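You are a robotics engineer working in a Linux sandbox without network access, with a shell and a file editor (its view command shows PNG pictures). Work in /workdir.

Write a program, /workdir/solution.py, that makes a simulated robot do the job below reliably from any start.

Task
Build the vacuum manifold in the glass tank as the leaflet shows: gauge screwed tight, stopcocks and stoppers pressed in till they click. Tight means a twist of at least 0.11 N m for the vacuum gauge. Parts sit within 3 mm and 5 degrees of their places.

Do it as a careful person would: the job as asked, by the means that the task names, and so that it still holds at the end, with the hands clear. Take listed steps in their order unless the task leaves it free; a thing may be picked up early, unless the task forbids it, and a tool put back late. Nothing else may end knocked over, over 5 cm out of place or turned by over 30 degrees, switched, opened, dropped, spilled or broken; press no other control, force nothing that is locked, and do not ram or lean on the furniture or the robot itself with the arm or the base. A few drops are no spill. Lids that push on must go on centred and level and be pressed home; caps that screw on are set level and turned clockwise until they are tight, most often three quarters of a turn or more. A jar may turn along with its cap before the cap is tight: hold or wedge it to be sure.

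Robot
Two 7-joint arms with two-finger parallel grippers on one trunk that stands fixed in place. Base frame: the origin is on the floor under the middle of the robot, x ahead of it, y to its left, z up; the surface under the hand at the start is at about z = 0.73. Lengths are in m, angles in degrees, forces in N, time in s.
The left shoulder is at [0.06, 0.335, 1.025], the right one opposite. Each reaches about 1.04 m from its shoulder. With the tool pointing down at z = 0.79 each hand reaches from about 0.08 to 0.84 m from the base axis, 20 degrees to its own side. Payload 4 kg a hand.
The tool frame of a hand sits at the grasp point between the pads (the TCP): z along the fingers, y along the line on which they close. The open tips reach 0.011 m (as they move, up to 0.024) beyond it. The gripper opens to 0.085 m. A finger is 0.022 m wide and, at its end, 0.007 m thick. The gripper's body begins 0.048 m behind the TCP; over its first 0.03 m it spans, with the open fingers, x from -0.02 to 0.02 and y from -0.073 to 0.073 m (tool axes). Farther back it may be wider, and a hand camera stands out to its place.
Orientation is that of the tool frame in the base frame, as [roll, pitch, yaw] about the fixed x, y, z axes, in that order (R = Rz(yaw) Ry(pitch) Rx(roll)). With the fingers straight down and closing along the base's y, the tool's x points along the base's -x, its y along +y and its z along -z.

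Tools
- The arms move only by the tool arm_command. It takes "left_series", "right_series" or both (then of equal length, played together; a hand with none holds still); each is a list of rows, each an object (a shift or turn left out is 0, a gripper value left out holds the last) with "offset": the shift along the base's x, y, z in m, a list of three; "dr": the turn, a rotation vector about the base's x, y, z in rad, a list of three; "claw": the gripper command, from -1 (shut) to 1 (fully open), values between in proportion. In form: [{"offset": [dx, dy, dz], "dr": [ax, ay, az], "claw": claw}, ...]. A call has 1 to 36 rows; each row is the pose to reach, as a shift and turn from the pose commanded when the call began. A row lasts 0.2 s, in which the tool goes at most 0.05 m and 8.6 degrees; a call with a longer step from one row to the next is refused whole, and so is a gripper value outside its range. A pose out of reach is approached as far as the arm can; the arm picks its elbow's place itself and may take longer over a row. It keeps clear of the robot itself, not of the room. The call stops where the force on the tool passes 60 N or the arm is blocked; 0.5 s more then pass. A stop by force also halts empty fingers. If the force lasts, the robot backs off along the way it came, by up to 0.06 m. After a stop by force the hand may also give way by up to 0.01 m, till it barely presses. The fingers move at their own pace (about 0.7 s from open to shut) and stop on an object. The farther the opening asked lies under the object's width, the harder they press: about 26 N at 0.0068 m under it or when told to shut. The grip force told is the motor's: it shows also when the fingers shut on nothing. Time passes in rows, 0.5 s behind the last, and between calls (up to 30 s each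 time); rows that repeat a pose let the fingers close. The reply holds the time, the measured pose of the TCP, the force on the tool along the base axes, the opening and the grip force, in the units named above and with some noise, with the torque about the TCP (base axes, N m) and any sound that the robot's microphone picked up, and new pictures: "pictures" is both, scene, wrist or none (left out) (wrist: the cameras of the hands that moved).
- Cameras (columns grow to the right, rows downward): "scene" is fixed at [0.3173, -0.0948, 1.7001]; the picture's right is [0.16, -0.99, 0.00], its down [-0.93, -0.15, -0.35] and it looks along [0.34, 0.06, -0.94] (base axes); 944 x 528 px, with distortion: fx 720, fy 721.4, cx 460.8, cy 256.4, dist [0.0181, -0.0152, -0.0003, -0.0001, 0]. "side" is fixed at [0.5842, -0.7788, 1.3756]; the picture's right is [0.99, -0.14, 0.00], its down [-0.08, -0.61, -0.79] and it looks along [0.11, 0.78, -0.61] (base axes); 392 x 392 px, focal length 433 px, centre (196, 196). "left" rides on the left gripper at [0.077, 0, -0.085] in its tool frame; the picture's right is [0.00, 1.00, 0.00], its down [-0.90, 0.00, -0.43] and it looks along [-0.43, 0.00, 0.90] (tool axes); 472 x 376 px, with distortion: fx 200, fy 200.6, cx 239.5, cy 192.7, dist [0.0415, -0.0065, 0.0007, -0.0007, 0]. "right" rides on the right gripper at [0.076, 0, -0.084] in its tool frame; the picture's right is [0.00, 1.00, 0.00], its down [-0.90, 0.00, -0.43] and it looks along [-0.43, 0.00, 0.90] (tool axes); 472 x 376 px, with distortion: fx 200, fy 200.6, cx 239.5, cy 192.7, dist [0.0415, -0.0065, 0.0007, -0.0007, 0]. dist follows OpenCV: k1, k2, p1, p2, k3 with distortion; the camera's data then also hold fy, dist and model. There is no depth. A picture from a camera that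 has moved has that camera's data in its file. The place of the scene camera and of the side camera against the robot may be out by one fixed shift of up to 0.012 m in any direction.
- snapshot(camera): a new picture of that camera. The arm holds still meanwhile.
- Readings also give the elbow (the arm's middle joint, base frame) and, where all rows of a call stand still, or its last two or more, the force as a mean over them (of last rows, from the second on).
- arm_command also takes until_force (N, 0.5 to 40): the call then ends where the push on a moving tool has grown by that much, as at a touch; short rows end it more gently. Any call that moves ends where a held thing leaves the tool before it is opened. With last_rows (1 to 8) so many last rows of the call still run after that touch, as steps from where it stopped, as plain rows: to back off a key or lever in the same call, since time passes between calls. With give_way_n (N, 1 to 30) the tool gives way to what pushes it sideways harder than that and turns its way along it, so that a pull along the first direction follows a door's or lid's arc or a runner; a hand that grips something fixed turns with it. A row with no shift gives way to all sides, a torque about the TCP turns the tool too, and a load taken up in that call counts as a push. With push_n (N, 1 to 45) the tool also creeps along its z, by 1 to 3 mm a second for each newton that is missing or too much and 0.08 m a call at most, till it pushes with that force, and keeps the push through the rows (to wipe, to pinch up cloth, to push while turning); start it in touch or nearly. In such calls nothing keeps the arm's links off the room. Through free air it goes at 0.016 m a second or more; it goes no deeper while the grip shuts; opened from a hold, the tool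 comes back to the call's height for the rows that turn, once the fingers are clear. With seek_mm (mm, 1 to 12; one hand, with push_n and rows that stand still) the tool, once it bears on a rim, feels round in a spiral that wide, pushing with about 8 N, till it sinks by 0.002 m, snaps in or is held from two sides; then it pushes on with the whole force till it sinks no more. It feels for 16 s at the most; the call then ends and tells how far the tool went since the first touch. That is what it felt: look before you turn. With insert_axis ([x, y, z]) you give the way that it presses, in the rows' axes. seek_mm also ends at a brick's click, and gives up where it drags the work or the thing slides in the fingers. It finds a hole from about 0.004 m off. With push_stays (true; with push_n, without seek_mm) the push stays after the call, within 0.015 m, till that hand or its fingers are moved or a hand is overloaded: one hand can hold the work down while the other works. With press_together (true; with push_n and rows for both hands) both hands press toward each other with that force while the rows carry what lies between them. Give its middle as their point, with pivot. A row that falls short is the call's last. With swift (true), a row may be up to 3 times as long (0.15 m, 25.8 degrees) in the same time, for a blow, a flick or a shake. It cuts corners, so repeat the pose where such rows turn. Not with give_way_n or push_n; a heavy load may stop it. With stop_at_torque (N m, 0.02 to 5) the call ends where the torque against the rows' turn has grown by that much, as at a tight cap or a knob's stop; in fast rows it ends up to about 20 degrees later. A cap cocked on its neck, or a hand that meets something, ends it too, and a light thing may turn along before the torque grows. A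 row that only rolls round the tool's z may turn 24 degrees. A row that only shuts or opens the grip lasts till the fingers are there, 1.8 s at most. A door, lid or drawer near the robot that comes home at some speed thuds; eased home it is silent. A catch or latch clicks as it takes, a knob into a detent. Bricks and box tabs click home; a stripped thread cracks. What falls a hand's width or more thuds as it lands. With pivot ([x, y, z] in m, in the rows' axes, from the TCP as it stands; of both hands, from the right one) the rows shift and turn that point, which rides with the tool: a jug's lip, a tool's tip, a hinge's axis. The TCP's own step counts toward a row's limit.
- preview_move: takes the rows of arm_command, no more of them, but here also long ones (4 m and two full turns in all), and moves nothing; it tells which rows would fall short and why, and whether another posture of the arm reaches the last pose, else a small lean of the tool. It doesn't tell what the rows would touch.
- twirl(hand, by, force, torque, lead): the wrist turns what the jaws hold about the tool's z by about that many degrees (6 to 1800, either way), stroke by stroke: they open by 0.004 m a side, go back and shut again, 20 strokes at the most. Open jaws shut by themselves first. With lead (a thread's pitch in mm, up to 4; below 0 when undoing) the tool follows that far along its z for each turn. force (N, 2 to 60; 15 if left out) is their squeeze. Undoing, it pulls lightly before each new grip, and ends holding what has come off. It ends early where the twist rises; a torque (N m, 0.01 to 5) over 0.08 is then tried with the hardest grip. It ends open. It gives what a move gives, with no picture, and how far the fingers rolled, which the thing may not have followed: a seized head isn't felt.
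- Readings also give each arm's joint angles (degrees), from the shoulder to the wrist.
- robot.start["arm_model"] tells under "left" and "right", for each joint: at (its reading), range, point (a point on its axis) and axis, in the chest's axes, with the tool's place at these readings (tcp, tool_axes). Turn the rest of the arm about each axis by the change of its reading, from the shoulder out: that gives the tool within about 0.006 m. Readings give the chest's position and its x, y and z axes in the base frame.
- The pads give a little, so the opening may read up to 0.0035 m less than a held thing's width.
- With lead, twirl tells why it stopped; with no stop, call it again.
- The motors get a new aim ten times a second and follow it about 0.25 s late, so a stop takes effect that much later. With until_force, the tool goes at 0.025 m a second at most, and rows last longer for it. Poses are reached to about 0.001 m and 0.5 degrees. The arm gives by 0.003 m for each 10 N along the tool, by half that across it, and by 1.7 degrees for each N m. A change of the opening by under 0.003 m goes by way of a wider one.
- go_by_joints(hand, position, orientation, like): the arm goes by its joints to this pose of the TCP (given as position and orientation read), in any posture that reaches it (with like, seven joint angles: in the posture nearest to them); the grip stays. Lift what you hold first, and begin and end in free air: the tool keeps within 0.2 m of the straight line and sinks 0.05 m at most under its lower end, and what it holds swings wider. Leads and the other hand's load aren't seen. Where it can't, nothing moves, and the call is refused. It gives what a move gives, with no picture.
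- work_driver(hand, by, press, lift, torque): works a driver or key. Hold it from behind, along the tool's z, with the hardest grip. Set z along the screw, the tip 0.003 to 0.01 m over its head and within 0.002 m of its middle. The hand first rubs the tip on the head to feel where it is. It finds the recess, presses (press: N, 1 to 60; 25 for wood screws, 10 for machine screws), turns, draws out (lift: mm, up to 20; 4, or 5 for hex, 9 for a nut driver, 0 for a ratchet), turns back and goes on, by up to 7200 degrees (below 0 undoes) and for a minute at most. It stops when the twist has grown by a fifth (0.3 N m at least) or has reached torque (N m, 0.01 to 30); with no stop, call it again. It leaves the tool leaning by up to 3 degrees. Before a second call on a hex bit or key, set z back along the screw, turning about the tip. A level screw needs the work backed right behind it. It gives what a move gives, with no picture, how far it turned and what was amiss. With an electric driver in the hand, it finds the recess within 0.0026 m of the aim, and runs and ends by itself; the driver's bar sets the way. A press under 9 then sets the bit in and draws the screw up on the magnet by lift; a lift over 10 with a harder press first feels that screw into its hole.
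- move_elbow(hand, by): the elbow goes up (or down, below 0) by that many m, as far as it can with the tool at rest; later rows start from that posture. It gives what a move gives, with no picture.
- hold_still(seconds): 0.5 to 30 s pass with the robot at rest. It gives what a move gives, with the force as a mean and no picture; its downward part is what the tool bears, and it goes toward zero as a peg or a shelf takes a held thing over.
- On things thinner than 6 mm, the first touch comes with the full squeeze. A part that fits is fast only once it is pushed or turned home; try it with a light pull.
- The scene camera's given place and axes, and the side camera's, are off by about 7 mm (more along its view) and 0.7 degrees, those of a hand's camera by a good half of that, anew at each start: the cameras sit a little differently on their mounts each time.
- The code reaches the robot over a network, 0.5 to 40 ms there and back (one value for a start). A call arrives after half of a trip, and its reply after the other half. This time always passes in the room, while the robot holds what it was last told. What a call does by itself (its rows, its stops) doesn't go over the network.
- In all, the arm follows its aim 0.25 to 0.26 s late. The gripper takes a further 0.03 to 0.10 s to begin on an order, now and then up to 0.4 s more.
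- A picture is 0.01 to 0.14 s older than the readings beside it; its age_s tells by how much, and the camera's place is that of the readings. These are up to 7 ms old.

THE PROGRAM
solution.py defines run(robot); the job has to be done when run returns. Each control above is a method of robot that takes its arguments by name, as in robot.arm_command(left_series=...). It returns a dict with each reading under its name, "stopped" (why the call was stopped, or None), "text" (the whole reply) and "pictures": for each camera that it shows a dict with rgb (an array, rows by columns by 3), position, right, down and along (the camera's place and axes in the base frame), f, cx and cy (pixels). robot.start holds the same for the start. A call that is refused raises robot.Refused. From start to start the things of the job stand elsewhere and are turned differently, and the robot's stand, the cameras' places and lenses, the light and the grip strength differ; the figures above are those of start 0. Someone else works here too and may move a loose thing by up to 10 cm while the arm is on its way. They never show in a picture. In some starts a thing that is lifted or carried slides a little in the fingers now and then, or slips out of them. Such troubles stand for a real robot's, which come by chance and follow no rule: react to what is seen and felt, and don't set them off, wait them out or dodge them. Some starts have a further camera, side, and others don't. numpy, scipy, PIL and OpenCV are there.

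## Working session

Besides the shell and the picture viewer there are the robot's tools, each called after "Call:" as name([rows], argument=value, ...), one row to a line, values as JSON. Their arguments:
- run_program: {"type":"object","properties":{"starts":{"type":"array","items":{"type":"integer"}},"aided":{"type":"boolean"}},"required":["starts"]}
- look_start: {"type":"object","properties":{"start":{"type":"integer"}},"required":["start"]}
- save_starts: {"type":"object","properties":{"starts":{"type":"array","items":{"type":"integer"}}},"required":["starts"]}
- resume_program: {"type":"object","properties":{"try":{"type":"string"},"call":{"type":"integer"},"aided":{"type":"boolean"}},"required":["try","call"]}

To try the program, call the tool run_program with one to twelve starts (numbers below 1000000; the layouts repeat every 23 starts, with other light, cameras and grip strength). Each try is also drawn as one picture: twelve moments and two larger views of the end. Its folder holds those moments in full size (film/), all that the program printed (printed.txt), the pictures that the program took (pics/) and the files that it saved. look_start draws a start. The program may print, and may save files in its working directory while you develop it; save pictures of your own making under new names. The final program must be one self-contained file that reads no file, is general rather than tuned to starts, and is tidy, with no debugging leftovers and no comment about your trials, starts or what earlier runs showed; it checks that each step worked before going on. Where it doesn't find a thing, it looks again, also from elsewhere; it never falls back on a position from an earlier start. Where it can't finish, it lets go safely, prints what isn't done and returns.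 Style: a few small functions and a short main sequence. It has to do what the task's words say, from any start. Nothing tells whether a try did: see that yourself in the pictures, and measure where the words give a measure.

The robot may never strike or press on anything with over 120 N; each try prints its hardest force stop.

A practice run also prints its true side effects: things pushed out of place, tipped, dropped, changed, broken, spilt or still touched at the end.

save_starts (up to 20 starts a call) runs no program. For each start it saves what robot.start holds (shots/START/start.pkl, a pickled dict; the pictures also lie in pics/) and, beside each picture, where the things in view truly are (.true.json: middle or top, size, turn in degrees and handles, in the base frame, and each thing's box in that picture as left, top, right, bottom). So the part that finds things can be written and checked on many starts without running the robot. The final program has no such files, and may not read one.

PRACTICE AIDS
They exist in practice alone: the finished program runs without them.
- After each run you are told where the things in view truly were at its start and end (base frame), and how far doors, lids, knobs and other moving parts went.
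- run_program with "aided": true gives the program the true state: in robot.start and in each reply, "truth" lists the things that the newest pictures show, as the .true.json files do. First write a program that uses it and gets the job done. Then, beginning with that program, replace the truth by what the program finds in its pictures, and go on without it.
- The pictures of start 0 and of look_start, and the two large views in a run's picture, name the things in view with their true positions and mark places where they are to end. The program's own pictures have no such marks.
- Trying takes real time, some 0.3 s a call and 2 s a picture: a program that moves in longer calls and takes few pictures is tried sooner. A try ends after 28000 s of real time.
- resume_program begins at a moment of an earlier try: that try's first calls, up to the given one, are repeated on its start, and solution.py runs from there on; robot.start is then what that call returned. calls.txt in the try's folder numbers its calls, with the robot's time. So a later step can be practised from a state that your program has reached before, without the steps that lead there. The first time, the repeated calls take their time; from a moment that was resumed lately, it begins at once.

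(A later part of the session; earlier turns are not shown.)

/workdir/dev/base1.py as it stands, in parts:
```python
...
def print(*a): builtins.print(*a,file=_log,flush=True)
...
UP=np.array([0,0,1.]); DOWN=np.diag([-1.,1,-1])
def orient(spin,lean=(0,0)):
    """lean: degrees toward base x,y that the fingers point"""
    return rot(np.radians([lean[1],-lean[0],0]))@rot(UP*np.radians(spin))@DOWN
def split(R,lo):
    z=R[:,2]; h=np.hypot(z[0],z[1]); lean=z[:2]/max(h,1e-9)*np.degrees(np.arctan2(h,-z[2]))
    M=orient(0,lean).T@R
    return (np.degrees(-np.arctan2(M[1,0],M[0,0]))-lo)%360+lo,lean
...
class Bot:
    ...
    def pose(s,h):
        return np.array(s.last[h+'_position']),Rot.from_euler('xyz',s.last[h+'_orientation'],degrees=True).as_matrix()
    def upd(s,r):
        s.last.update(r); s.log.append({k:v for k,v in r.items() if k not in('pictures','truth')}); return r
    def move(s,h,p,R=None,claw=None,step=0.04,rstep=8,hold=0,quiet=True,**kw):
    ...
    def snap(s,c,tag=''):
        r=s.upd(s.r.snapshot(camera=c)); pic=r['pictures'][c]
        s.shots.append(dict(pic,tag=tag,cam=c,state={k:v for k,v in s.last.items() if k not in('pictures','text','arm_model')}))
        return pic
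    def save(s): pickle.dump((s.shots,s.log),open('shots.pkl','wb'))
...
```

View /workdir/pics/a.png

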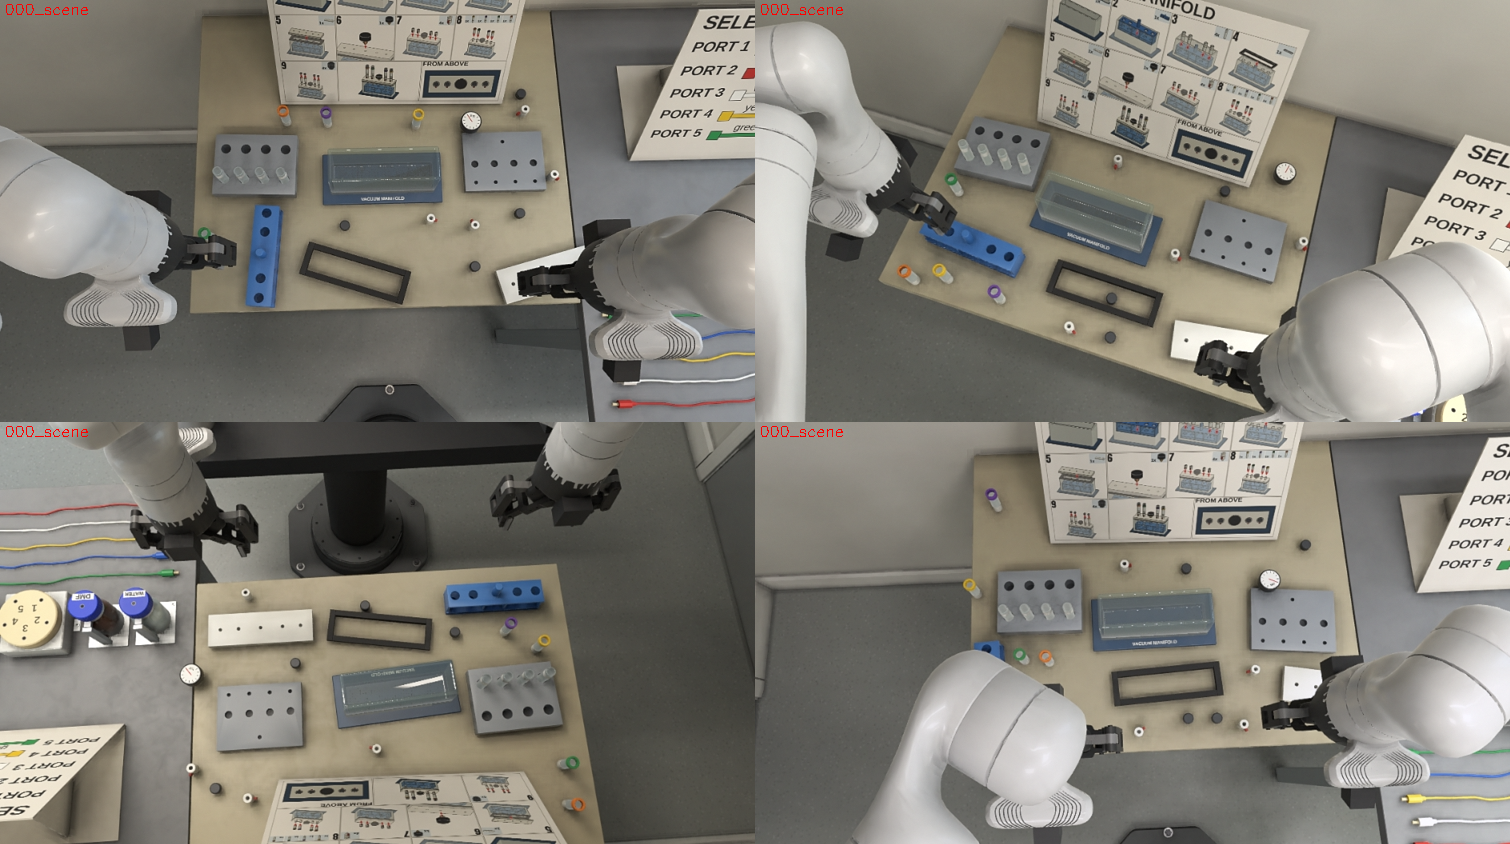

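```bash
cd /workdir; cat > dev/e5.py <<'E'
PARK={'left':[0.38,0.52,1.0],'right':[0.38,-0.52,1.0]}
def claw(w): return w/0.0425-1
def tip(w): return 0.011+np.sqrt(0.0575**2-(w/2-0.0057)**2)-0.044
class Aid(Bot):
    def park(s,h):
        p,R=s.pose(h); s.move(h,[p[0],p[1],max(p[2],0.97)]); s.move(h,PARK[h],orient(0))
    def truth(s):
        s.snap('scene'); s.tr=s.last['truth']
    def th(s,n,i=0):
        t=[t for t in s.tr if n in t['name']][i]; return np.array(t['centre']),t['yaw']
    def show(s,*names):
        for t in s.tr:
            if any(n in t['name'] for n in names): print('   T',t['name'],t['centre'],t['yaw'],t['tilt'],t['foot_top_z'],{k:v for k,v in t.items() if k not in('name','centre','yaw','tilt','foot_top_z','size','box')} or '')
    def fine(s,h,p,R,n=3):
        for i in range(n):
            s.move(h,p,R,hold=1,step=0.02)
            e=s.pose(h)[0]-p
            if np.linalg.norm(e[:2])<0.0003: break
        print('   fine',i,(e*1000).round(2),np.degrees(Rot.from_matrix(s.pose(h)[1]@R.T).as_rotvec()).round(2))
    def grab(s,h,tips,R,w,wo,zup=0.93):
        p=np.array(tips)-R[:,2]*tip(w); s.move(h,[p[0],p[1],0.95],R,claw=claw(wo)); s.move(h,p+UP*0.02,R); s.fine(h,p,R)
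        s.move(h,p,R,claw=-1,hold=2); print('width',s.last[h+'_grip_width'],s.last[h+'_grasp_force'],s.last[h+'_position'],s.last[h+'_ft_force'])
        q=s.pose(h)[0]; s.move(h,q+UP*0.05,R,step=0.015); s.move(h,[q[0],q[1],zup],R,hold=2); print('weight',s.last.get(h+'_mean force'),s.last[h+'_grip_width']); return q
    def rows(s,h,offs,**kw):
        r=s.upd(s.r.arm_command(**{h+'_series':[{'offset':list(o)} for o in offs]},**kw)); s.tell(h,r); return r
    def tell(s,h,r):
        ex=[l for l in r['text'].split('\n') if not any(l.startswith(k) for k in('left_','right_','time_s','chest','left joints','right joints'))]
        print('  t',r['time_s'],'p',r[h+'_position'],r[h+'_orientation'],'F',r[h+'_ft_force'],'M',r[h+'_wrist_torque'],'w',r[h+'_grip_width'],r['stopped'] or '',*ex)
    def down(s,h,dz,f=4,step=0.004):
        n=int(np.ceil(dz/step)); return s.rows(h,[-UP*dz*(i+1)/n for i in range(n)],until_force=f)
    def release(s,h,w,tag=''):
        p,R=s.pose(h); s.move(h,p,R,claw=claw(w),hold=1); s.move(h,p+UP*0.03,R,step=0.01,quiet=False); s.snap(h,tag); s.move(h,[p[0],p[1],0.97],R)
def run(robot):
    b=Aid(robot); h='left'
    b.park('left'); b.park('right'); b.truth()
    c,yaw=b.th('rack'); sp=(yaw-90)%180
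    q=b.grab(h,[c[0],c[1],0.795],orient(sp),0.014,0.035,0.94)
    b.truth(); b.show('rack','tank'); T,ty=b.th('manifold tank')
    R=orient(ty+90); b.move(h,[T[0],T[1],0.94],R); b.fine(h,np.array([T[0],T[1],q[2]+0.102]),R); b.snap(h,'rack over')
    b.down(h,0.05); b.down(h,0.06); b.release(h,0.025,'rack in'); b.park(h); b.truth(); b.show('rack','tank','tube')
    for i,u in enumerate((0.073,0.04,-0.04,-0.073)):
        tubes=[t for t in b.tr if 'tube' in t['name'] and t['centre'][1]>0.17]; c=min((t['centre'] for t in tubes),key=lambda c:c[1])
        C,cy=b.th('rack'); a=np.radians(cy%180); P=C+u*np.array([np.cos(a),np.sin(a),0])
        R=orient(90); q=b.grab(h,[c[0],c[1],0.799],R,0.016,0.03,0.94)
        b.move(h,[P[0],P[1],0.94],R); b.move(h,[P[0],P[1],q[2]+0.06],R); b.fine(h,np.array([P[0],P[1],q[2]+0.052]),R); b.snap(h,'tube over')
        b.down(h,0.02); b.down(h,0.035); b.release(h,0.021,'tube in'); b.park(h); b.truth(); b.show('tube','rack')
    for h,n,zt in(('left','gasket',0.734),('right','cover',0.739)):
        c,yaw=b.th(n); sp=yaw%180 if h=='left' else yaw%180-180
        q=b.grab(h,[c[0],c[1],zt],orient(sp),0.06,0.075,0.90); b.snap(h,n+' held')
        T,ty=b.th('manifold tank'); R=orient(ty%180 if h=='left' else ty%180-180)
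        b.move(h,[T[0],T[1],0.90],R); b.fine(h,np.array([T[0],T[1],q[2]+0.106]),R); b.snap(h,n+' over')
        b.down(h,0.02); b.down(h,0.01,12,0.002); b.release(h,0.075,n+' on'); b.park(h); b.truth(); b.show(n,'manifold tank')
    b.save()
E
cat dev/base1.py dev/e5.py > solution.py
```

```text
(no output)
```

Call:
run_program(starts=[6], aided=true)

```text
start 6: the program ran to its end; ended at 222 s after 164 calls; force stops 0; side effects: none; picture: runs/008_start6/film.png
truly, at the start (base frame, m): manifold tank middle [0.655, 0.027, 0.778], turned -90.0 degrees; collecting rack middle [0.513, 0.238, 0.77], turned 176.0 degrees; tank gasket middle [0.482, 0.08, 0.735], turned -108.0 degrees; manifold cover middle [0.473, -0.267, 0.739], turned 104.0 degrees; collecting tube middle [0.654, 0.312, 0.771], turned -92.0 degrees; orange cartridge middle [0.766, 0.202, 0.765], turned -5.0 degrees; collecting tube middle [0.653, 0.276, 0.771], turned -92.0 degrees; green cartridge middle [0.549, 0.333, 0.765], turned -126.0 degrees; collecting tube middle [0.652, 0.24, 0.771], turned -92.0 degrees; purple cartridge middle [0.761, 0.126, 0.765], turned -153.0 degrees; collecting tube middle [0.65, 0.204, 0.771], turned -92.0 degrees; yellow cartridge middle [0.754, -0.038, 0.765], turned -92.0 degrees; vacuum gauge middle [0.75, -0.138, 0.75], turned 75.0 degrees; stopcock middle [0.572, -0.059, 0.746], turned -8.0 degrees; cartridge stopper middle [0.487, -0.132, 0.739], turned 58.0 degrees; stopcock middle [0.647, -0.285, 0.746], turned -26.0 degrees
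truly, at the end (base frame, m): manifold tank middle [0.655, 0.027, 0.778], turned -90.0 degrees; collecting rack middle [0.504, 0.3, 0.77], turned 175.0 degrees; tank gasket middle [0.655, 0.027, 0.825], turned -90.0 degrees; manifold cover middle [0.655, 0.027, 0.835], turned 91.0 degrees; collecting tube middle [0.654, 0.313, 0.771], turned -92.0 degrees; orange cartridge middle [0.766, 0.202, 0.765], turned -5.0 degrees; collecting tube middle [0.577, 0.294, 0.771], turned -92.0 degrees; green cartridge middle [0.549, 0.333, 0.765], turned -126.0 degrees; collecting tube middle [0.464, 0.304, 0.771], turned -91.0 degrees; purple cartridge middle [0.761, 0.126, 0.765], turned -153.0 degrees; collecting tube middle [0.431, 0.306, 0.771], turned -92.0 degrees; yellow cartridge middle [0.754, -0.038, 0.765], turned -92.0 degrees; vacuum gauge middle [0.75, -0.138, 0.75], turned 75.0 degrees; stopcock middle [0.572, -0.059, 0.746], turned -8.0 degrees; cartridge stopper middle [0.487, -0.132, 0.739], turned 58.0 degrees; stopcock middle [0.647, -0.285, 0.746], turned -26.0 degrees
```

```bash
cd /workdir; cut -c1-330 runs/008_start6/log.txt | grep -v '   T ' | head -70; grep ' T ' runs/008_start6/log.txt | tail -4
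```

```text
   fine 2 [-0.5  -0.6   0.31] [-0.18  0.31 -0.1 ]
width 0.0 26.6 [0.5134, 0.2381, 0.8196] [0.3, 0.6, -0.8]
weight [-0.18, 0.34, 0.77] 0.0
   fine 1 [ 0.1 -0.2  0. ] [-0.  -0.   0.1]
  t 24.7 p [0.6557, 0.0273, 0.8722] [-180.0, -0.1, -179.9] F [-0.1, -0.9, 0.2] M [0.03, 0.0, -0.03] w 0.0 
  t 28.2 p [0.6567, 0.0275, 0.8118] [-180.0, 0.0, -179.9] F [-0.4, -0.9, -0.2] M [0.02, 0.0, 0.0] w 0.0 
left n 3 e [0.7 0.4 0.5] [-0.1 -0.  -0. ] q [11.5, 69.6, -57.4, 43.3, 52.4, 84.6, 133.0] el 1.178 F [0.3, -0.1, -0.7] 
   fine 2 [-0.3   0.5  -1.05] [-0.3 -0.1 -0.1]
width 0.016 33.1 [0.6498, 0.2044, 0.8235] [0.9, -0.5, -0.2]
weight [0.01, -0.36, 0.43] 0.016
   fine 2 [ 0.6  -0.43 -0.3 ] [0. 0. 0.]
  t 57.9 p [0.4311, 0.3054, 0.8548] [180.0, 0.0, -89.9] F [-0.7, 0.2, -0.4] M [0.02, 0.02, 0.02] w 0.016 
  t 60.4 p [0.4311, 0.3052, 0.823] [180.0, 0.0, -90.0] F [-0.9, -0.1, 0.2] M [0.0, 0.03, 0.01] w 0.016 stopped in row 9 (left hand): the force on the tool changed by as much as was asked; the commanded pose now lies on the row's line, as far along as the tool got stopped in row 9 (left hand): the force on the tool changed by as 
left n 4 e [0.4 1.5 0.7] [ 0.  -0.1 -0. ] q [-31.5, 34.3, -49.8, 115.3, 36.1, 46.9, 50.6] el 1.3743 F [0.3, 0.4, 0.4] 
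   fine 2 [ 0.4   0.   -0.25] [-0.2  0.  -0.1]
width 0.0159 32.5 [0.6519, 0.2404, 0.8232] [0.0, -0.6, -0.3]
weight [-0.07, 0.14, 0.48] 0.0159
   fine 2 [ 0.38  0.12 -0.5 ] [ 0.4 -0.3 -0. ]
  t 87.9 p [0.4642, 0.3015, 0.8539] [-179.7, 0.4, -90.0] F [0.8, 0.2, -0.1] M [0.01, -0.02, 0.02] w 0.0159 
  t 90.4 p [0.4642, 0.3023, 0.8234] [-179.7, 0.4, -90.0] F [0.5, -0.5, 0.5] M [0.02, 0.0, -0.02] w 0.0159 stopped in row 9 (left hand): the force on the tool changed by as much as was asked; the commanded pose now lies on the row's line, as far along as the tool got stopped in row 9 (left hand): the force on the tool changed by 
left n 4 e [ 0.3  0.1 -0.5] [-0.  -0.1 -0.1] q [-28.5, 37.3, -48.4, 109.6, 37.1, 49.8, 50.7] el 1.3652 F [-0.1, 0.1, -0.5] 
   fine 2 [ 0.3   0.4  -0.45] [-0.2 -0.2  0. ]
width 0.0163 32.7 [0.6521, 0.2761, 0.8241] [0.2, 0.1, 0.1]
weight [0.15, 0.06, 0.76] 0.0163
   fine 2 [ 0.82  1.08 -0.3 ] [0.1 0.2 0.3]
  t 118.2 p [0.5451, 0.2937, 0.8554] [179.8, 0.1, -89.8] F [0.8, -0.3, 0.5] M [-0.02, -0.02, 0.02] w 0.0163 
  t 120.5 p [0.5441, 0.2948, 0.8238] [179.7, 0.1, -89.8] F [-1.6, 0.1, 3.0] M [0.02, 0.08, 0.02] w 0.0163 
left n 4 e [ 0.8 -1.2  1.9] [0. 0. 0.] q [-23.7, 45.5, -47.8, 92.8, 37.9, 59.4, 54.0] el 1.3269 F [-0.4, -0.2, 0.2] 
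   fine 2 [-0.4   1.   -0.05] [ 0.4 -0.  -0.2]
width 0.0159 32.7 [0.5457, 0.294, 0.8238] [-1.1, 0.3, 2.3]
weight [-0.42, -0.35, 0.62] 0.0159
   fine 2 [-0.4   0.83 -0.9 ] [ 0.  -0.1  0.4]
  t 147.3 p [0.5776, 0.2936, 0.8559] [-179.9, 0.0, -89.6] F [-0.3, -0.1, -0.6] M [0.02, -0.03, 0.01] w 0.0159 
  t 150.1 p [0.5773, 0.2937, 0.8236] [-179.9, 0.0, -89.6] F [0.3, 0.3, -0.2] M [0.02, -0.02, 0.04] w 0.0159 stopped in row 9 (left hand): the force on the tool changed by as much as was asked; the commanded pose now lies on the row's line, as far along as the tool got stopped in row 9 (left hand): the force on the tool changed b
left n 4 e [ 0.  -0.7 -0.2] [0. 0. 0.] q [-21.4, 48.3, -46.2, 86.2, 37.8, 61.7, 56.3] el 1.3095 F [-0.5, 0.1, 0.8] 
   fine 2 [-0.2  -0.1  -0.41] [ 0.06 -0.13 -0.3 ]
width 0.0597 32.5 [0.4828, 0.0805, 0.7533] [0.5, -0.4, 0.5]
weight [-0.12, -0.13, 0.23] 0.0597
   fine 1 [0.2 0.2 1.2] [ 0.2 -0.  -0.2]
  t 176.9 p [0.6546, 0.0276, 0.8445] [-179.6, 0.0, -90.1] F [1.6, 0.1, 0.3] M [-0.01, -0.09, 0.01] w 0.0597 stopped in row 5 (left hand): the force on the tool changed by as much as was asked; the commanded pose now lies on the row's line, as far along as the tool got stopped in row 5 (left hand): the force on the tool changed b
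  t 178.6 p [0.6546, 0.0274, 0.8445] [-179.6, 0.1, -90.1] F [-0.2, 1.2, 1.6] M [-0.01, -0.04, 0.0] w 0.0597 stopped in row 5 (left hand): the force on the tool changed by as much as was asked; the commanded pose now lies on the row's line, as far along as the tool got stopped in row 5 (left hand): the force on the tool changed b
left n 4 e [-0.9 -0.6  1.5] [-0.1 -0.1 -0. ] q [15.6, 62.6, -39.2, 42.6, 34.8, 82.3, 48.9] el 1.2225 F [0.5, 0.1, -0.6] 
   fine 2 [-0.2  -0.5  -0.21] [-0.32  0.03 -0.4 ]
width 0.0603 32.9 [0.4733, -0.266, 0.7589] [0.0, 1.3, 0.1]
weight [-0.24, -0.28, -0.74] 0.0603
   fine 2 [0.7 0.  1.3] [-0.3  0.1  0.4]
  t 205.2 p [0.6552, 0.027, 0.8586] [-179.9, 0.4, 90.4] F [0.9, 0.0, -1.3] M [-0.01, 0.02, 0.0] w 0.0603 stopped in row 4 (right hand): the force on the tool changed by as much as was asked; the commanded pose now lies on the row's line, as far along as the tool got stopped in row 4 (right hand): the force on the tool changed by
  t 206.7 p [0.6551, 0.0273, 0.8548] [-180.0, 0.4, 90.4] F [-1.2, -0.9, 7.2] M [-0.08, 0.11, 0.02] w 0.0603 
right n 3 e [-0.7 -0.3 -5.2] [0. 0. 0.] q [25.1, 67.1, -30.6, 27.2, 28.3, 89.3, 51.8] el 1.191 F [-0.4, -0.4, -0.8] 
right n 1 e [ 0.1 -0.2 -4.6] [-0.  -0.  -0.1] q [31.9, 68.8, 43.7, 2.0, -42.6, 109.4, 59.8] el 1.1721 F [0.9, -0.4, -0.3]  right hand out of reach, approached as far as the arm can: row 1 (row 1: joint 4 at its end (1 is at the shoulder); short by 0.007 m and 0.0 degrees)
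   T manifold tank [0.655, 0.027, 0.778] -90.0 0 [0.73, 0.826] 
   T tank gasket [0.654, 0.027, 0.825] -90.0 0 [0.82, 0.831] 
   T manifold tank [0.655, 0.027, 0.778] -90.0 0 [0.73, 0.826] 
   T manifold cover [0.655, 0.027, 0.835] 91.0 0 [0.826, 0.844] 
```

```bash
cd /workdir; tail -3 runs/008_start6/calls.txt | cut -c1-200; python3 - <<'E'
s=open('dev/e5.py').read()
s=s[:s.index('def run(')]
s=s.replace("for l in r['text'].split('\\n') if not any(l.startswith(k) for k in('left_','right_','time_s','chest','left joints','right joints'))]","for l in r['text'].split('\\n') if not any(l.startswith(k) for k in('left_','right_','time_s','chest','left joints','right joints','stopped'))]").replace("r['stopped'] or '',*ex)\n    def down","(r['stopped'] or '')[:75],*ex)\n    def down")
open('dev/aid.py','w').write(s)
E
cat > dev/e6.py <<'E'
def run(robot):
    b=Aid(robot); h='right'; b.truth(); b.show('gauge','stop','cartridge')
    c,yaw=b.th('gauge'); R=orient(0); p=np.array([c[0],c[1],0.755+tip(0.038)])
    b.move(h,[c[0]-0.04,c[1],0.90],R,claw=claw(0.06)); b.move(h,[c[0]-0.005,c[1],0.82],R); b.fine(h,p,R); b.move(h,p,R,claw=-1,hold=2); q=b.pose(h)[0]; print('w',b.last[h+'_grip_width'],q)
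    b.move(h,q+UP*0.03,R); b.move(h,[c[0]-0.05,c[1]-0.03,0.91],R)
    T,ty=b.th('cover'); b.move(h,[T[0],T[1],0.905],R); b.fine(h,np.array([T[0],T[1],q[2]+0.114+0.004]),R); b.snap(h,'gauge over')
    print('flush at',q[2]+0.114)
    b.down(h,0.016,4,0.002); b.snap(h,'gauge in'); b.truth(); b.show('gauge','cover')
    for i in range(7):
        r=b.upd(robot.arm_command(right_series=[{'dr':[0,0,-np.radians(8*(k+1))]} for k in range(5)]+[{'dr':[0,0,-np.radians(40)]}]*2,push_n=5,stop_at_torque=0.15)); b.tell(h,r)
        if r['stopped']: break
    b.truth(); b.show('gauge','cover','tank')
    r=b.upd(robot.twirl(hand=h,by=720,force=20,torque=0.15,lead=1.0)); b.tell(h,r)
    b.truth(); b.show('gauge','cover','tank')
    p,R=b.pose(h); b.move(h,p,R,claw=claw(0.06)); b.move(h,p+UP*0.03,R); b.snap(h,'gauge done'); b.move(h,p+[-0.1,-0.1,0.06],R); b.park(h)
    b.truth(); b.show('gauge','cover','tank')
    b.save()
E
cat dev/base1.py dev/aid.py dev/e6.py > solution.py
```

```text
162 215.6 s arm_command
163 221.5 s arm_command
164 221.5 s snapshot
```

Call:
resume_program(try="008_start6", call=164, aided=true)

```text
start 6: the program ran to its end; ended at 325 s after 34 calls; force stops 0; side effects: none; picture: runs/009_start6/film.png
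truly, at the start (base frame, m): manifold tank middle [0.655, 0.027, 0.778], turned -90.0 degrees; collecting rack middle [0.513, 0.238, 0.77], turned 176.0 degrees; tank gasket middle [0.482, 0.08, 0.735], turned -108.0 degrees; manifold cover middle [0.473, -0.267, 0.739], turned 104.0 degrees; collecting tube middle [0.654, 0.312, 0.771], turned -92.0 degrees; orange cartridge middle [0.766, 0.202, 0.765], turned -5.0 degrees; collecting tube middle [0.653, 0.276, 0.771], turned -92.0 degrees; green cartridge middle [0.549, 0.333, 0.765], turned -126.0 degrees; collecting tube middle [0.652, 0.24, 0.771], turned -92.0 degrees; purple cartridge middle [0.761, 0.126, 0.765], turned -153.0 degrees; collecting tube middle [0.65, 0.204, 0.771], turned -92.0 degrees; yellow cartridge middle [0.754, -0.038, 0.765], turned -92.0 degrees; vacuum gauge middle [0.75, -0.138, 0.75], turned 75.0 degrees; stopcock middle [0.572, -0.059, 0.746], turned -8.0 degrees; cartridge stopper middle [0.487, -0.132, 0.739], turned 58.0 degrees; stopcock middle [0.647, -0.285, 0.746], turned -26.0 degrees
truly, at the end (base frame, m): manifold tank middle [0.655, 0.027, 0.778], turned -90.0 degrees; collecting rack middle [0.504, 0.3, 0.77], turned 175.0 degrees; tank gasket middle [0.656, 0.027, 0.825], turned -90.0 degrees; manifold cover middle [0.656, 0.026, 0.835], turned 90.0 degrees; collecting tube middle [0.654, 0.313, 0.771], turned -92.0 degrees; orange cartridge middle [0.766, 0.202, 0.765], turned -5.0 degrees; collecting tube middle [0.577, 0.294, 0.771], turned -92.0 degrees; green cartridge middle [0.549, 0.333, 0.765], turned -126.0 degrees; collecting tube middle [0.464, 0.304, 0.771], turned -91.0 degrees; purple cartridge middle [0.761, 0.126, 0.765], turned -153.0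 degrees; collecting tube middle [0.431, 0.306, 0.771], turned -92.0 degrees; yellow cartridge middle [0.754, -0.038, 0.765], turned -92.0 degrees; vacuum gauge middle [0.656, 0.026, 0.856], turned 155.0 degrees; stopcock middle [0.572, -0.059, 0.746], turned -8.0 degrees; cartridge stopper middle [0.487, -0.132, 0.739], turned 58.0 degrees; stopcock middle [0.647, -0.285, 0.746], turned -26.0 degrees
```

```bash
cd /workdir; cut -c1-420 runs/009_start6/log.txt | tail -n +8; ls runs/009_start6/pics/*png
```

```text
   T stopcock [0.647, -0.285, 0.746] -26.0 0 [0.73, 0.763] 
   fine 2 [-0.3  -1.6   0.76] [-0.  -0.1 -0.3]
w 0.0377 [ 0.7494 -0.1377  0.778 ]
   fine 2 [ 0.9 -0.5  0.7] [ 0.1 -0.1  0. ]
flush at 0.892
  t 238.9 p [0.6555, 0.0271, 0.8917] [179.8, 0.3, -180.0] F [-0.4, 0.8, -0.7] M [-0.02, 0.01, 0.05] w 0.0377 stopped in row 5 (right hand): the force on the tool changed by as much as 
   T manifold cover [0.655, 0.027, 0.835] 91.0 0 [0.826, 0.844] 
   T vacuum gauge [0.657, 0.027, 0.864] 75.0 1 [0.844, 0.884] 
  t 241.0 p [0.656, 0.0276, 0.8916] [179.7, -0.1, 140.1] F [-0.2, 1.2, 5.9] M [0.01, 0.0, 0.01] w 0.0377 
  t 242.9 p [0.6551, 0.0275, 0.8867] [179.8, 0.1, 99.8] F [-0.9, 0.2, 4.9] M [-0.05, 0.1, 0.04] w 0.0377 
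  t 244.9 p [0.656, 0.0274, 0.8863] [179.7, -0.2, 60.0] F [2.8, 0.5, 5.7] M [-0.02, 0.09, 0.0] w 0.0377 
  t 246.9 p [0.6568, 0.0266, 0.8864] [-180.0, -0.2, 20.0] F [0.1, 0.6, 4.1] M [-0.11, -0.09, 0.01] w 0.0377 
  t 248.9 p [0.6567, 0.0257, 0.8864] [179.9, -0.2, -20.0] F [1.0, -0.5, 5.5] M [-0.01, -0.06, 0.01] w 0.0377 
  t 250.9 p [0.6562, 0.0252, 0.8863] [179.9, -0.2, -60.2] F [-0.5, -2.6, 3.9] M [0.01, 0.06, 0.05] w 0.0377 
  t 252.9 p [0.6556, 0.0252, 0.8861] [-180.0, 0.1, -100.1] F [-2.8, -3.3, 4.6] M [-0.14, 0.09, 0.01] w 0.0377 
   T manifold tank [0.655, 0.027, 0.778] -90.0 0 [0.73, 0.826] 
   T tank gasket [0.655, 0.027, 0.825] -90.0 0 [0.82, 0.831] 
   T manifold cover [0.656, 0.026, 0.835] 90.0 0 [0.826, 0.844] 
   T vacuum gauge [0.656, 0.026, 0.858] 155.0 0 [0.838, 0.878] 
  t 312.6 p [0.656, 0.0262, 0.8845] [-179.9, -0.2, -100.4] F [-0.2, 0.1, -0.6] M [0.0, -0.02, -0.01] w 0.0552  fingers rolled: 720.0 strokes: 5
   T manifold tank [0.655, 0.027, 0.778] -90.0 0 [0.73, 0.826] 
   T tank gasket [0.656, 0.027, 0.825] -90.0 0 [0.82, 0.831] 
   T manifold cover [0.656, 0.026, 0.835] 90.0 0 [0.826, 0.844] 
   T vacuum gauge [0.656, 0.026, 0.856] 155.0 0 [0.836, 0.876] 
   T manifold tank [0.655, 0.027, 0.778] -90.0 0 [0.73, 0.826] 
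   T tank gasket [0.656, 0.027, 0.825] -90.0 0 [0.82, 0.831] 
   T manifold cover [0.656, 0.026, 0.835] 90.0 0 [0.826, 0.844] 
   T vacuum gauge [0.656, 0.026, 0.856] 155.0 0 [0.836, 0.876] 
runs/009_start6/pics/195_scene.png
runs/009_start6/pics/196_scene.png
runs/009_start6/pics/210_right.png
runs/009_start6/pics/212_right.png
runs/009_start6/pics/213_scene.png
runs/009_start6/pics/222_scene.png
runs/009_start6/pics/225_scene.png
runs/009_start6/pics/228_right.png
runs/009_start6/pics/232_scene.png
```

```bash
cd /workdir; tail -16 runs/009_start6/calls.txt | cut -c1-100 | tr '\n' ';'; cat > dev/e6.py <<'E'
def run(robot):
    b=Aid(robot); h='right'
    p,R=b.pose(h); b.move(h,p,R,claw=claw(0.06)); b.move(h,[0.656,0.026,p[2]],orient(20)); b.fine(h,np.array([0.656,0.026,0.884]),orient(20)); b.move(h,b.pose(h)[0],orient(20),claw=-1,hold=2); b.tell(h,b.last)
    n=0
    for i in range(32):
        r=b.upd(robot.arm_command(right_series=[{'dr':[0,0,-np.radians(5*(k+1))]} for k in range(2)]+[{'dr':[0,0,-np.radians(10)]}]*3,push_n=8)); b.tell(h,r)
        if abs(r['right_wrist_torque'][2])>0.1:
            n+=1; b.truth(); b.show('gauge','cover','manifold tank')
            if n>4 or abs(r['right_wrist_torque'][2])>0.5: break
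    b.truth(); b.show('gauge','cover','tank')
    p,R=b.pose(h); b.move(h,p,R,claw=claw(0.06)); b.move(h,p+UP*0.03,R); b.snap(h,'gauge done'); b.move(h,p+[-0.1,-0.1,0.06],R); b.park(h)
    b.truth(); b.show('gauge','cover','tank')
    b.save()
E
cat dev/base1.py dev/aid.py dev/e6.py > solution.py
```

```text
183 242.9 s arm_command;184 244.9 s arm_command;185 246.9 s arm_command;186 248.9 s arm_command;187 250.9 s arm_command;188 252.9 s arm_command;189 252.9 s snapshot;190 312.6 s twirl;191 312.6 s snapshot;192 313.6 s arm_command;193 314.3 s arm_command;194 314.3 s snapshot;195 316.0 s arm_command;196 316.7 s arm_command;197 324.7 s arm_command;198 324.8 s snapshot;
```

Call:
resume_program(try="009_start6", call=191, aided=true)

```text
start 6: the program ran to its end; ended at 358 s after 33 calls; force stops 0; side effects: none; picture: runs/010_start6/film.png
truly, at the start (base frame, m): manifold tank middle [0.655, 0.027, 0.778], turned -90.0 degrees; collecting rack middle [0.513, 0.238, 0.77], turned 176.0 degrees; tank gasket middle [0.482, 0.08, 0.735], turned -108.0 degrees; manifold cover middle [0.473, -0.267, 0.739], turned 104.0 degrees; collecting tube middle [0.654, 0.312, 0.771], turned -92.0 degrees; orange cartridge middle [0.766, 0.202, 0.765], turned -5.0 degrees; collecting tube middle [0.653, 0.276, 0.771], turned -92.0 degrees; green cartridge middle [0.549, 0.333, 0.765], turned -126.0 degrees; collecting tube middle [0.652, 0.24, 0.771], turned -92.0 degrees; purple cartridge middle [0.761, 0.126, 0.765], turned -153.0 degrees; collecting tube middle [0.65, 0.204, 0.771], turned -92.0 degrees; yellow cartridge middle [0.754, -0.038, 0.765], turned -92.0 degrees; vacuum gauge middle [0.75, -0.138, 0.75], turned 75.0 degrees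; stopcock middle [0.572, -0.059, 0.746], turned -8.0 degrees; cartridge stopper middle [0.487, -0.132, 0.739], turned 58.0 degrees; stopcock middle [0.647, -0.285, 0.746], turned -26.0 degrees
truly, at the end (base frame, m): manifold tank middle [0.655, 0.027, 0.778], turned -90.0 degrees; collecting rack middle [0.504, 0.3, 0.77], turned 175.0 degrees; tank gasket middle [0.655, 0.027, 0.825], turned -90.0 degrees; manifold cover middle [0.655, 0.026, 0.835], turned 89.0 degrees; collecting tube middle [0.654, 0.313, 0.771], turned -92.0 degrees; orange cartridge middle [0.766, 0.202, 0.765], turned -5.0 degrees; collecting tube middle [0.577, 0.294, 0.771], turned -92.0 degrees; green cartridge middle [0.549, 0.333, 0.765], turned -126.0 degrees; collecting tube middle [0.464, 0.304, 0.771], turned -91.0 degrees; purple cartridge middle [0.761, 0.126, 0.765], turned -153.0 degrees; collecting tube middle [0.431, 0.306, 0.771], turned -92.0 degrees; yellow cartridge middle [0.754, -0.038, 0.765], turned -92.0 degrees; vacuum gauge middle [0.655, 0.026, 0.856], turned 24.0 degrees; stopcock middle [0.572, -0.059, 0.746], turned -8.0 degrees; cartridge stopper middle [0.487, -0.132, 0.739], turned 58.0 degrees; stopcock middle [0.647, -0.285, 0.746], turned -26.0 degrees
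```

```bash
cd /workdir; cut -c1-220 runs/010_start6/log.txt; wc -l runs/010_start6/calls.txt
```

```text
   fine 2 [-0.5  0.2 -0.1] [-0.09 -0.03  0.4 ]
  t 326.7 p [0.6554, 0.0261, 0.8841] [180.0, 0.0, -160.0] F [0.2, 0.7, -0.3] M [-0.09, -0.01, 0.03] w 0.038 
  t 328.2 p [0.6554, 0.0261, 0.884] [-180.0, 0.2, -170.1] F [-1.8, -1.4, 8.6] M [-0.09, 0.12, 0.03] w 0.038 
  t 329.7 p [0.6554, 0.0262, 0.884] [180.0, 0.2, 179.6] F [-2.1, 0.2, 7.9] M [-0.11, 0.09, 0.02] w 0.038 
  t 331.3 p [0.6554, 0.0263, 0.8839] [180.0, 0.3, 170.0] F [-1.8, 0.1, 8.5] M [-0.1, 0.15, 0.03] w 0.038 
  t 332.8 p [0.6554, 0.0263, 0.8839] [179.9, 0.3, 159.8] F [-0.9, 2.1, 8.0] M [-0.17, 0.17, -0.02] w 0.038 
  t 334.4 p [0.6555, 0.0263, 0.8839] [179.9, 0.2, 149.9] F [-1.6, 1.1, 8.4] M [-0.2, 0.13, 0.03] w 0.038 
  t 335.9 p [0.6555, 0.0264, 0.8838] [179.9, 0.2, 140.0] F [-0.6, 1.1, 7.3] M [-0.15, 0.19, 0.06] w 0.038 
  t 337.4 p [0.6556, 0.0264, 0.8838] [179.9, 0.2, 129.8] F [0.6, 2.2, 7.7] M [-0.11, 0.19, 0.01] w 0.038 
  t 338.9 p [0.6556, 0.0264, 0.8838] [179.9, 0.2, 120.0] F [-0.6, 1.5, 7.3] M [-0.14, 0.2, 0.01] w 0.038 
  t 340.5 p [0.6557, 0.0264, 0.8837] [179.8, 0.1, 109.9] F [0.0, 1.4, 8.5] M [-0.14, 0.22, 0.04] w 0.038 
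  t 342.0 p [0.6558, 0.0263, 0.8837] [179.8, -0.2, 100.0] F [-0.8, 1.2, 7.9] M [-0.04, 0.19, 0.01] w 0.038 
  t 343.6 p [0.6559, 0.0263, 0.8837] [179.8, -0.2, 89.8] F [-0.6, 1.0, 7.9] M [-0.05, 0.15, 0.0] w 0.038 
  t 345.1 p [0.6559, 0.0263, 0.8836] [179.8, -0.1, 80.3] F [-0.5, -0.3, 8.7] M [0.07, 0.15, 0.1] w 0.038 
  t 346.6 p [0.656, 0.0263, 0.8836] [179.8, -0.2, 70.2] F [-1.2, 0.6, 8.9] M [0.14, 0.18, 0.17] w 0.038 
   T manifold tank [0.655, 0.027, 0.778] -90.0 0 [0.73, 0.826] 
   T manifold cover [0.656, 0.026, 0.835] 90.0 0 [0.826, 0.844] 
   T vacuum gauge [0.656, 0.026, 0.856] 25.0 0 [0.836, 0.876] 
  t 348.2 p [0.6559, 0.026, 0.8831] [179.9, -0.2, 60.4] F [-2.4, -0.6, 8.7] M [-0.04, 0.02, 0.23] w 0.0378 
   T manifold tank [0.655, 0.027, 0.778] -90.0 0 [0.73, 0.826] 
   T manifold cover [0.656, 0.026, 0.835] 90.0 0 [0.826, 0.844] 
   T vacuum gauge [0.656, 0.026, 0.856] 24.0 0 [0.836, 0.876] 
  t 349.8 p [0.6557, 0.0268, 0.8821] [179.9, -0.3, 51.0] F [-1.9, -0.4, 8.6] M [-0.01, 0.04, 0.55] w 0.0378 
   T manifold tank [0.655, 0.027, 0.778] -90.0 0 [0.73, 0.826] 
   T manifold cover [0.655, 0.026, 0.835] 89.0 0 [0.826, 0.844] 
   T vacuum gauge [0.655, 0.026, 0.856] 24.0 0 [0.836, 0.876] 
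   T manifold tank [0.655, 0.027, 0.778] -90.0 0 [0.73, 0.826] 
   T tank gasket [0.655, 0.027, 0.825] -90.0 0 [0.82, 0.831] 
   T manifold cover [0.655, 0.026, 0.835] 89.0 0 [0.826, 0.844] 
   T vacuum gauge [0.655, 0.026, 0.856] 24.0 0 [0.836, 0.876] 
   T manifold tank [0.655, 0.027, 0.778] -90.0 0 [0.73, 0.826] 
   T tank gasket [0.655, 0.027, 0.825] -90.0 0 [0.82, 0.831] 
   T manifold cover [0.655, 0.026, 0.835] 89.0 0 [0.826, 0.844] 
   T vacuum gauge [0.655, 0.026, 0.856] 24.0 0 [0.836, 0.876] 
224 runs/010_start6/calls.txt
```

```bash
cd /workdir; cat > dev/e6.py <<'E'
def press(b,h,top=25,n=22):
    for i in range(n):
        r=b.rows(h,[[0,0,-0.001]]*3)
        if r[h+'_ft_force'][2]>top: break
def run(robot):
    b=Aid(robot); h='right'; b.truth(); b.show('stop','cartridge')
    T,ty=b.th('cover'); P=T+[0,-0.073,0]
    c,yaw=b.th('stopcock'); q=b.grab(h,[c[0],c[1],0.754],orient(yaw),0.0145,0.035,0.91)
    R=orient(-90); b.move(h,[P[0],P[1],0.91],R); b.fine(h,np.array([P[0],P[1],q[2]+0.118]),R); b.snap(h,'over'); print('flush at',q[2]+0.114)
    b.down(h,0.016,3,0.002); b.truth(); b.show('stopcock'); press(b,h); b.truth(); b.show('stopcock','cover')
    b.rows(h,[[0,0,0.001*(i+1)] for i in range(10)],until_force=4); b.truth(); b.show('stopcock','cover')
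    b.down(h,0.01,2,0.002)
    p,R=b.pose(h); b.move(h,p,R,claw=claw(0.03)); b.move(h,p+UP*0.02,R); b.snap(h,'done'); b.move(h,p+[-0.1,-0.1,0.06],R); b.park(h)
    b.truth(); b.show('stopcock','cover')
    P=b.th('stopcock')[0]
    h='left'; c,yaw=b.th('green'); R=orient(0,(25,0)); q=b.grab(h,[c[0],c[1],0.783],R,0.019,0.04,0.99)
    b.move(h,[P[0]-0.0103,P[1],0.99],R); dz=0.869-0.73; b.fine(h,np.array([P[0]+q[0]-c[0],P[1]+q[1]-c[1],q[2]+dz+0.004]),R); b.snap(h,'over'); print('flush at',q[2]+dz)
    b.down(h,0.016,3,0.002); b.truth(); b.show('green'); press(b,h,12); b.truth(); b.show('green','stopcock')
    b.rows(h,[[0,0,0.001*(i+1)] for i in range(8)],until_force=3); b.truth(); b.show('green')
    b.down(h,0.012,2,0.002)
    p,R=b.pose(h); b.move(h,p,R,claw=claw(0.035)); b.move(h,p+UP*0.02,R); b.snap(h,'done'); b.move(h,p+[-0.1,0.1,0.06],R); b.park(h)
    b.truth(); b.show('green','stopcock')
    P=b.th('green')[0]; h='right'; R=orient(0,(25,0)); c,yaw=b.th('stopper'); q=b.grab(h,[c[0],c[1],0.742],R,0.018,0.04,0.99)
    b.move(h,[P[0]-0.0103,P[1],0.99],R); dz=P[2]+0.035-0.73; b.fine(h,np.array([P[0]+q[0]-c[0],P[1]+q[1]-c[1],q[2]+dz+0.004]),R); b.snap(h,'over'); print('flush at',q[2]+dz)
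    b.down(h,0.016,3,0.002); b.truth(); b.show('stopper'); press(b,h); b.truth(); b.show('green','stopper')
    p,R=b.pose(h); b.rows(h,[[0,0,0.005]]*2); p,R=b.pose(h); b.move(h,p,R,claw=claw(0.035)); b.move(h,p+UP*0.02,R); b.snap(h,'done'); b.move(h,p+[-0.1,-0.1,0.03],R); b.park(h)
    b.truth(); b.show('green','stop')
    b.save()
E
cat dev/base1.py dev/aid.py dev/e6.py > solution.py
```

```text
(no output)
```

Call:
resume_program(try="010_start6", call=224, aided=true)

```text
start 6: the program ran to its end; ended at 508 s after 131 calls; force stops 0; side effects: none; picture: runs/011_start6/film.png
truly, at the start (base frame, m): manifold tank middle [0.655, 0.027, 0.778], turned -90.0 degrees; collecting rack middle [0.513, 0.238, 0.77], turned 176.0 degrees; tank gasket middle [0.482, 0.08, 0.735], turned -108.0 degrees; manifold cover middle [0.473, -0.267, 0.739], turned 104.0 degrees; collecting tube middle [0.654, 0.312, 0.771], turned -92.0 degrees; orange cartridge middle [0.766, 0.202, 0.765], turned -5.0 degrees; collecting tube middle [0.653, 0.276, 0.771], turned -92.0 degrees; green cartridge middle [0.549, 0.333, 0.765], turned -126.0 degrees; collecting tube middle [0.652, 0.24, 0.771], turned -92.0 degrees; purple cartridge middle [0.761, 0.126, 0.765], turned -153.0 degrees; collecting tube middle [0.65, 0.204, 0.771], turned -92.0 degrees; yellow cartridge middle [0.754, -0.038, 0.765], turned -92.0 degrees; vacuum gauge middle [0.75, -0.138, 0.75], turned 75.0 degrees; stopcock middle [0.572, -0.059, 0.746], turned -8.0 degrees; cartridge stopper middle [0.487, -0.132, 0.739], turned 58.0 degrees; stopcock middle [0.647, -0.285, 0.746], turned -26.0 degrees
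truly, at the end (base frame, m): manifold tank middle [0.655, 0.027, 0.778], turned -90.0 degrees; collecting rack middle [0.504, 0.3, 0.77], turned 175.0 degrees; tank gasket middle [0.656, 0.027, 0.825], turned -90.0 degrees; manifold cover middle [0.656, 0.026, 0.835], turned 90.0 degrees; collecting tube middle [0.654, 0.313, 0.771], turned -92.0 degrees; orange cartridge middle [0.766, 0.202, 0.765], turned -5.0 degrees; collecting tube middle [0.577, 0.294, 0.771], turned -92.0 degrees; green cartridge middle [0.637, -0.05, 0.86], turned -143.0 degrees; collecting tube middle [0.464, 0.304, 0.771], turned -91.0 degrees; purple cartridge middle [0.761, 0.126, 0.765], turned -153.0 degrees; collecting tube middle [0.431, 0.306, 0.771], turned -92.0 degrees; yellow cartridge middle [0.754, -0.038, 0.765], turned -92.0 degrees; vacuum gauge middle [0.656, 0.026, 0.856], turned 24.0 degrees; stopcock middle [0.644, -0.065, 0.851], turned -63.0 degrees; cartridge stopper middle [0.52, 0.054, 0.739], turned -60.0 degrees; stopcock middle [0.647, -0.285, 0.746], turned -26.0 degrees
```

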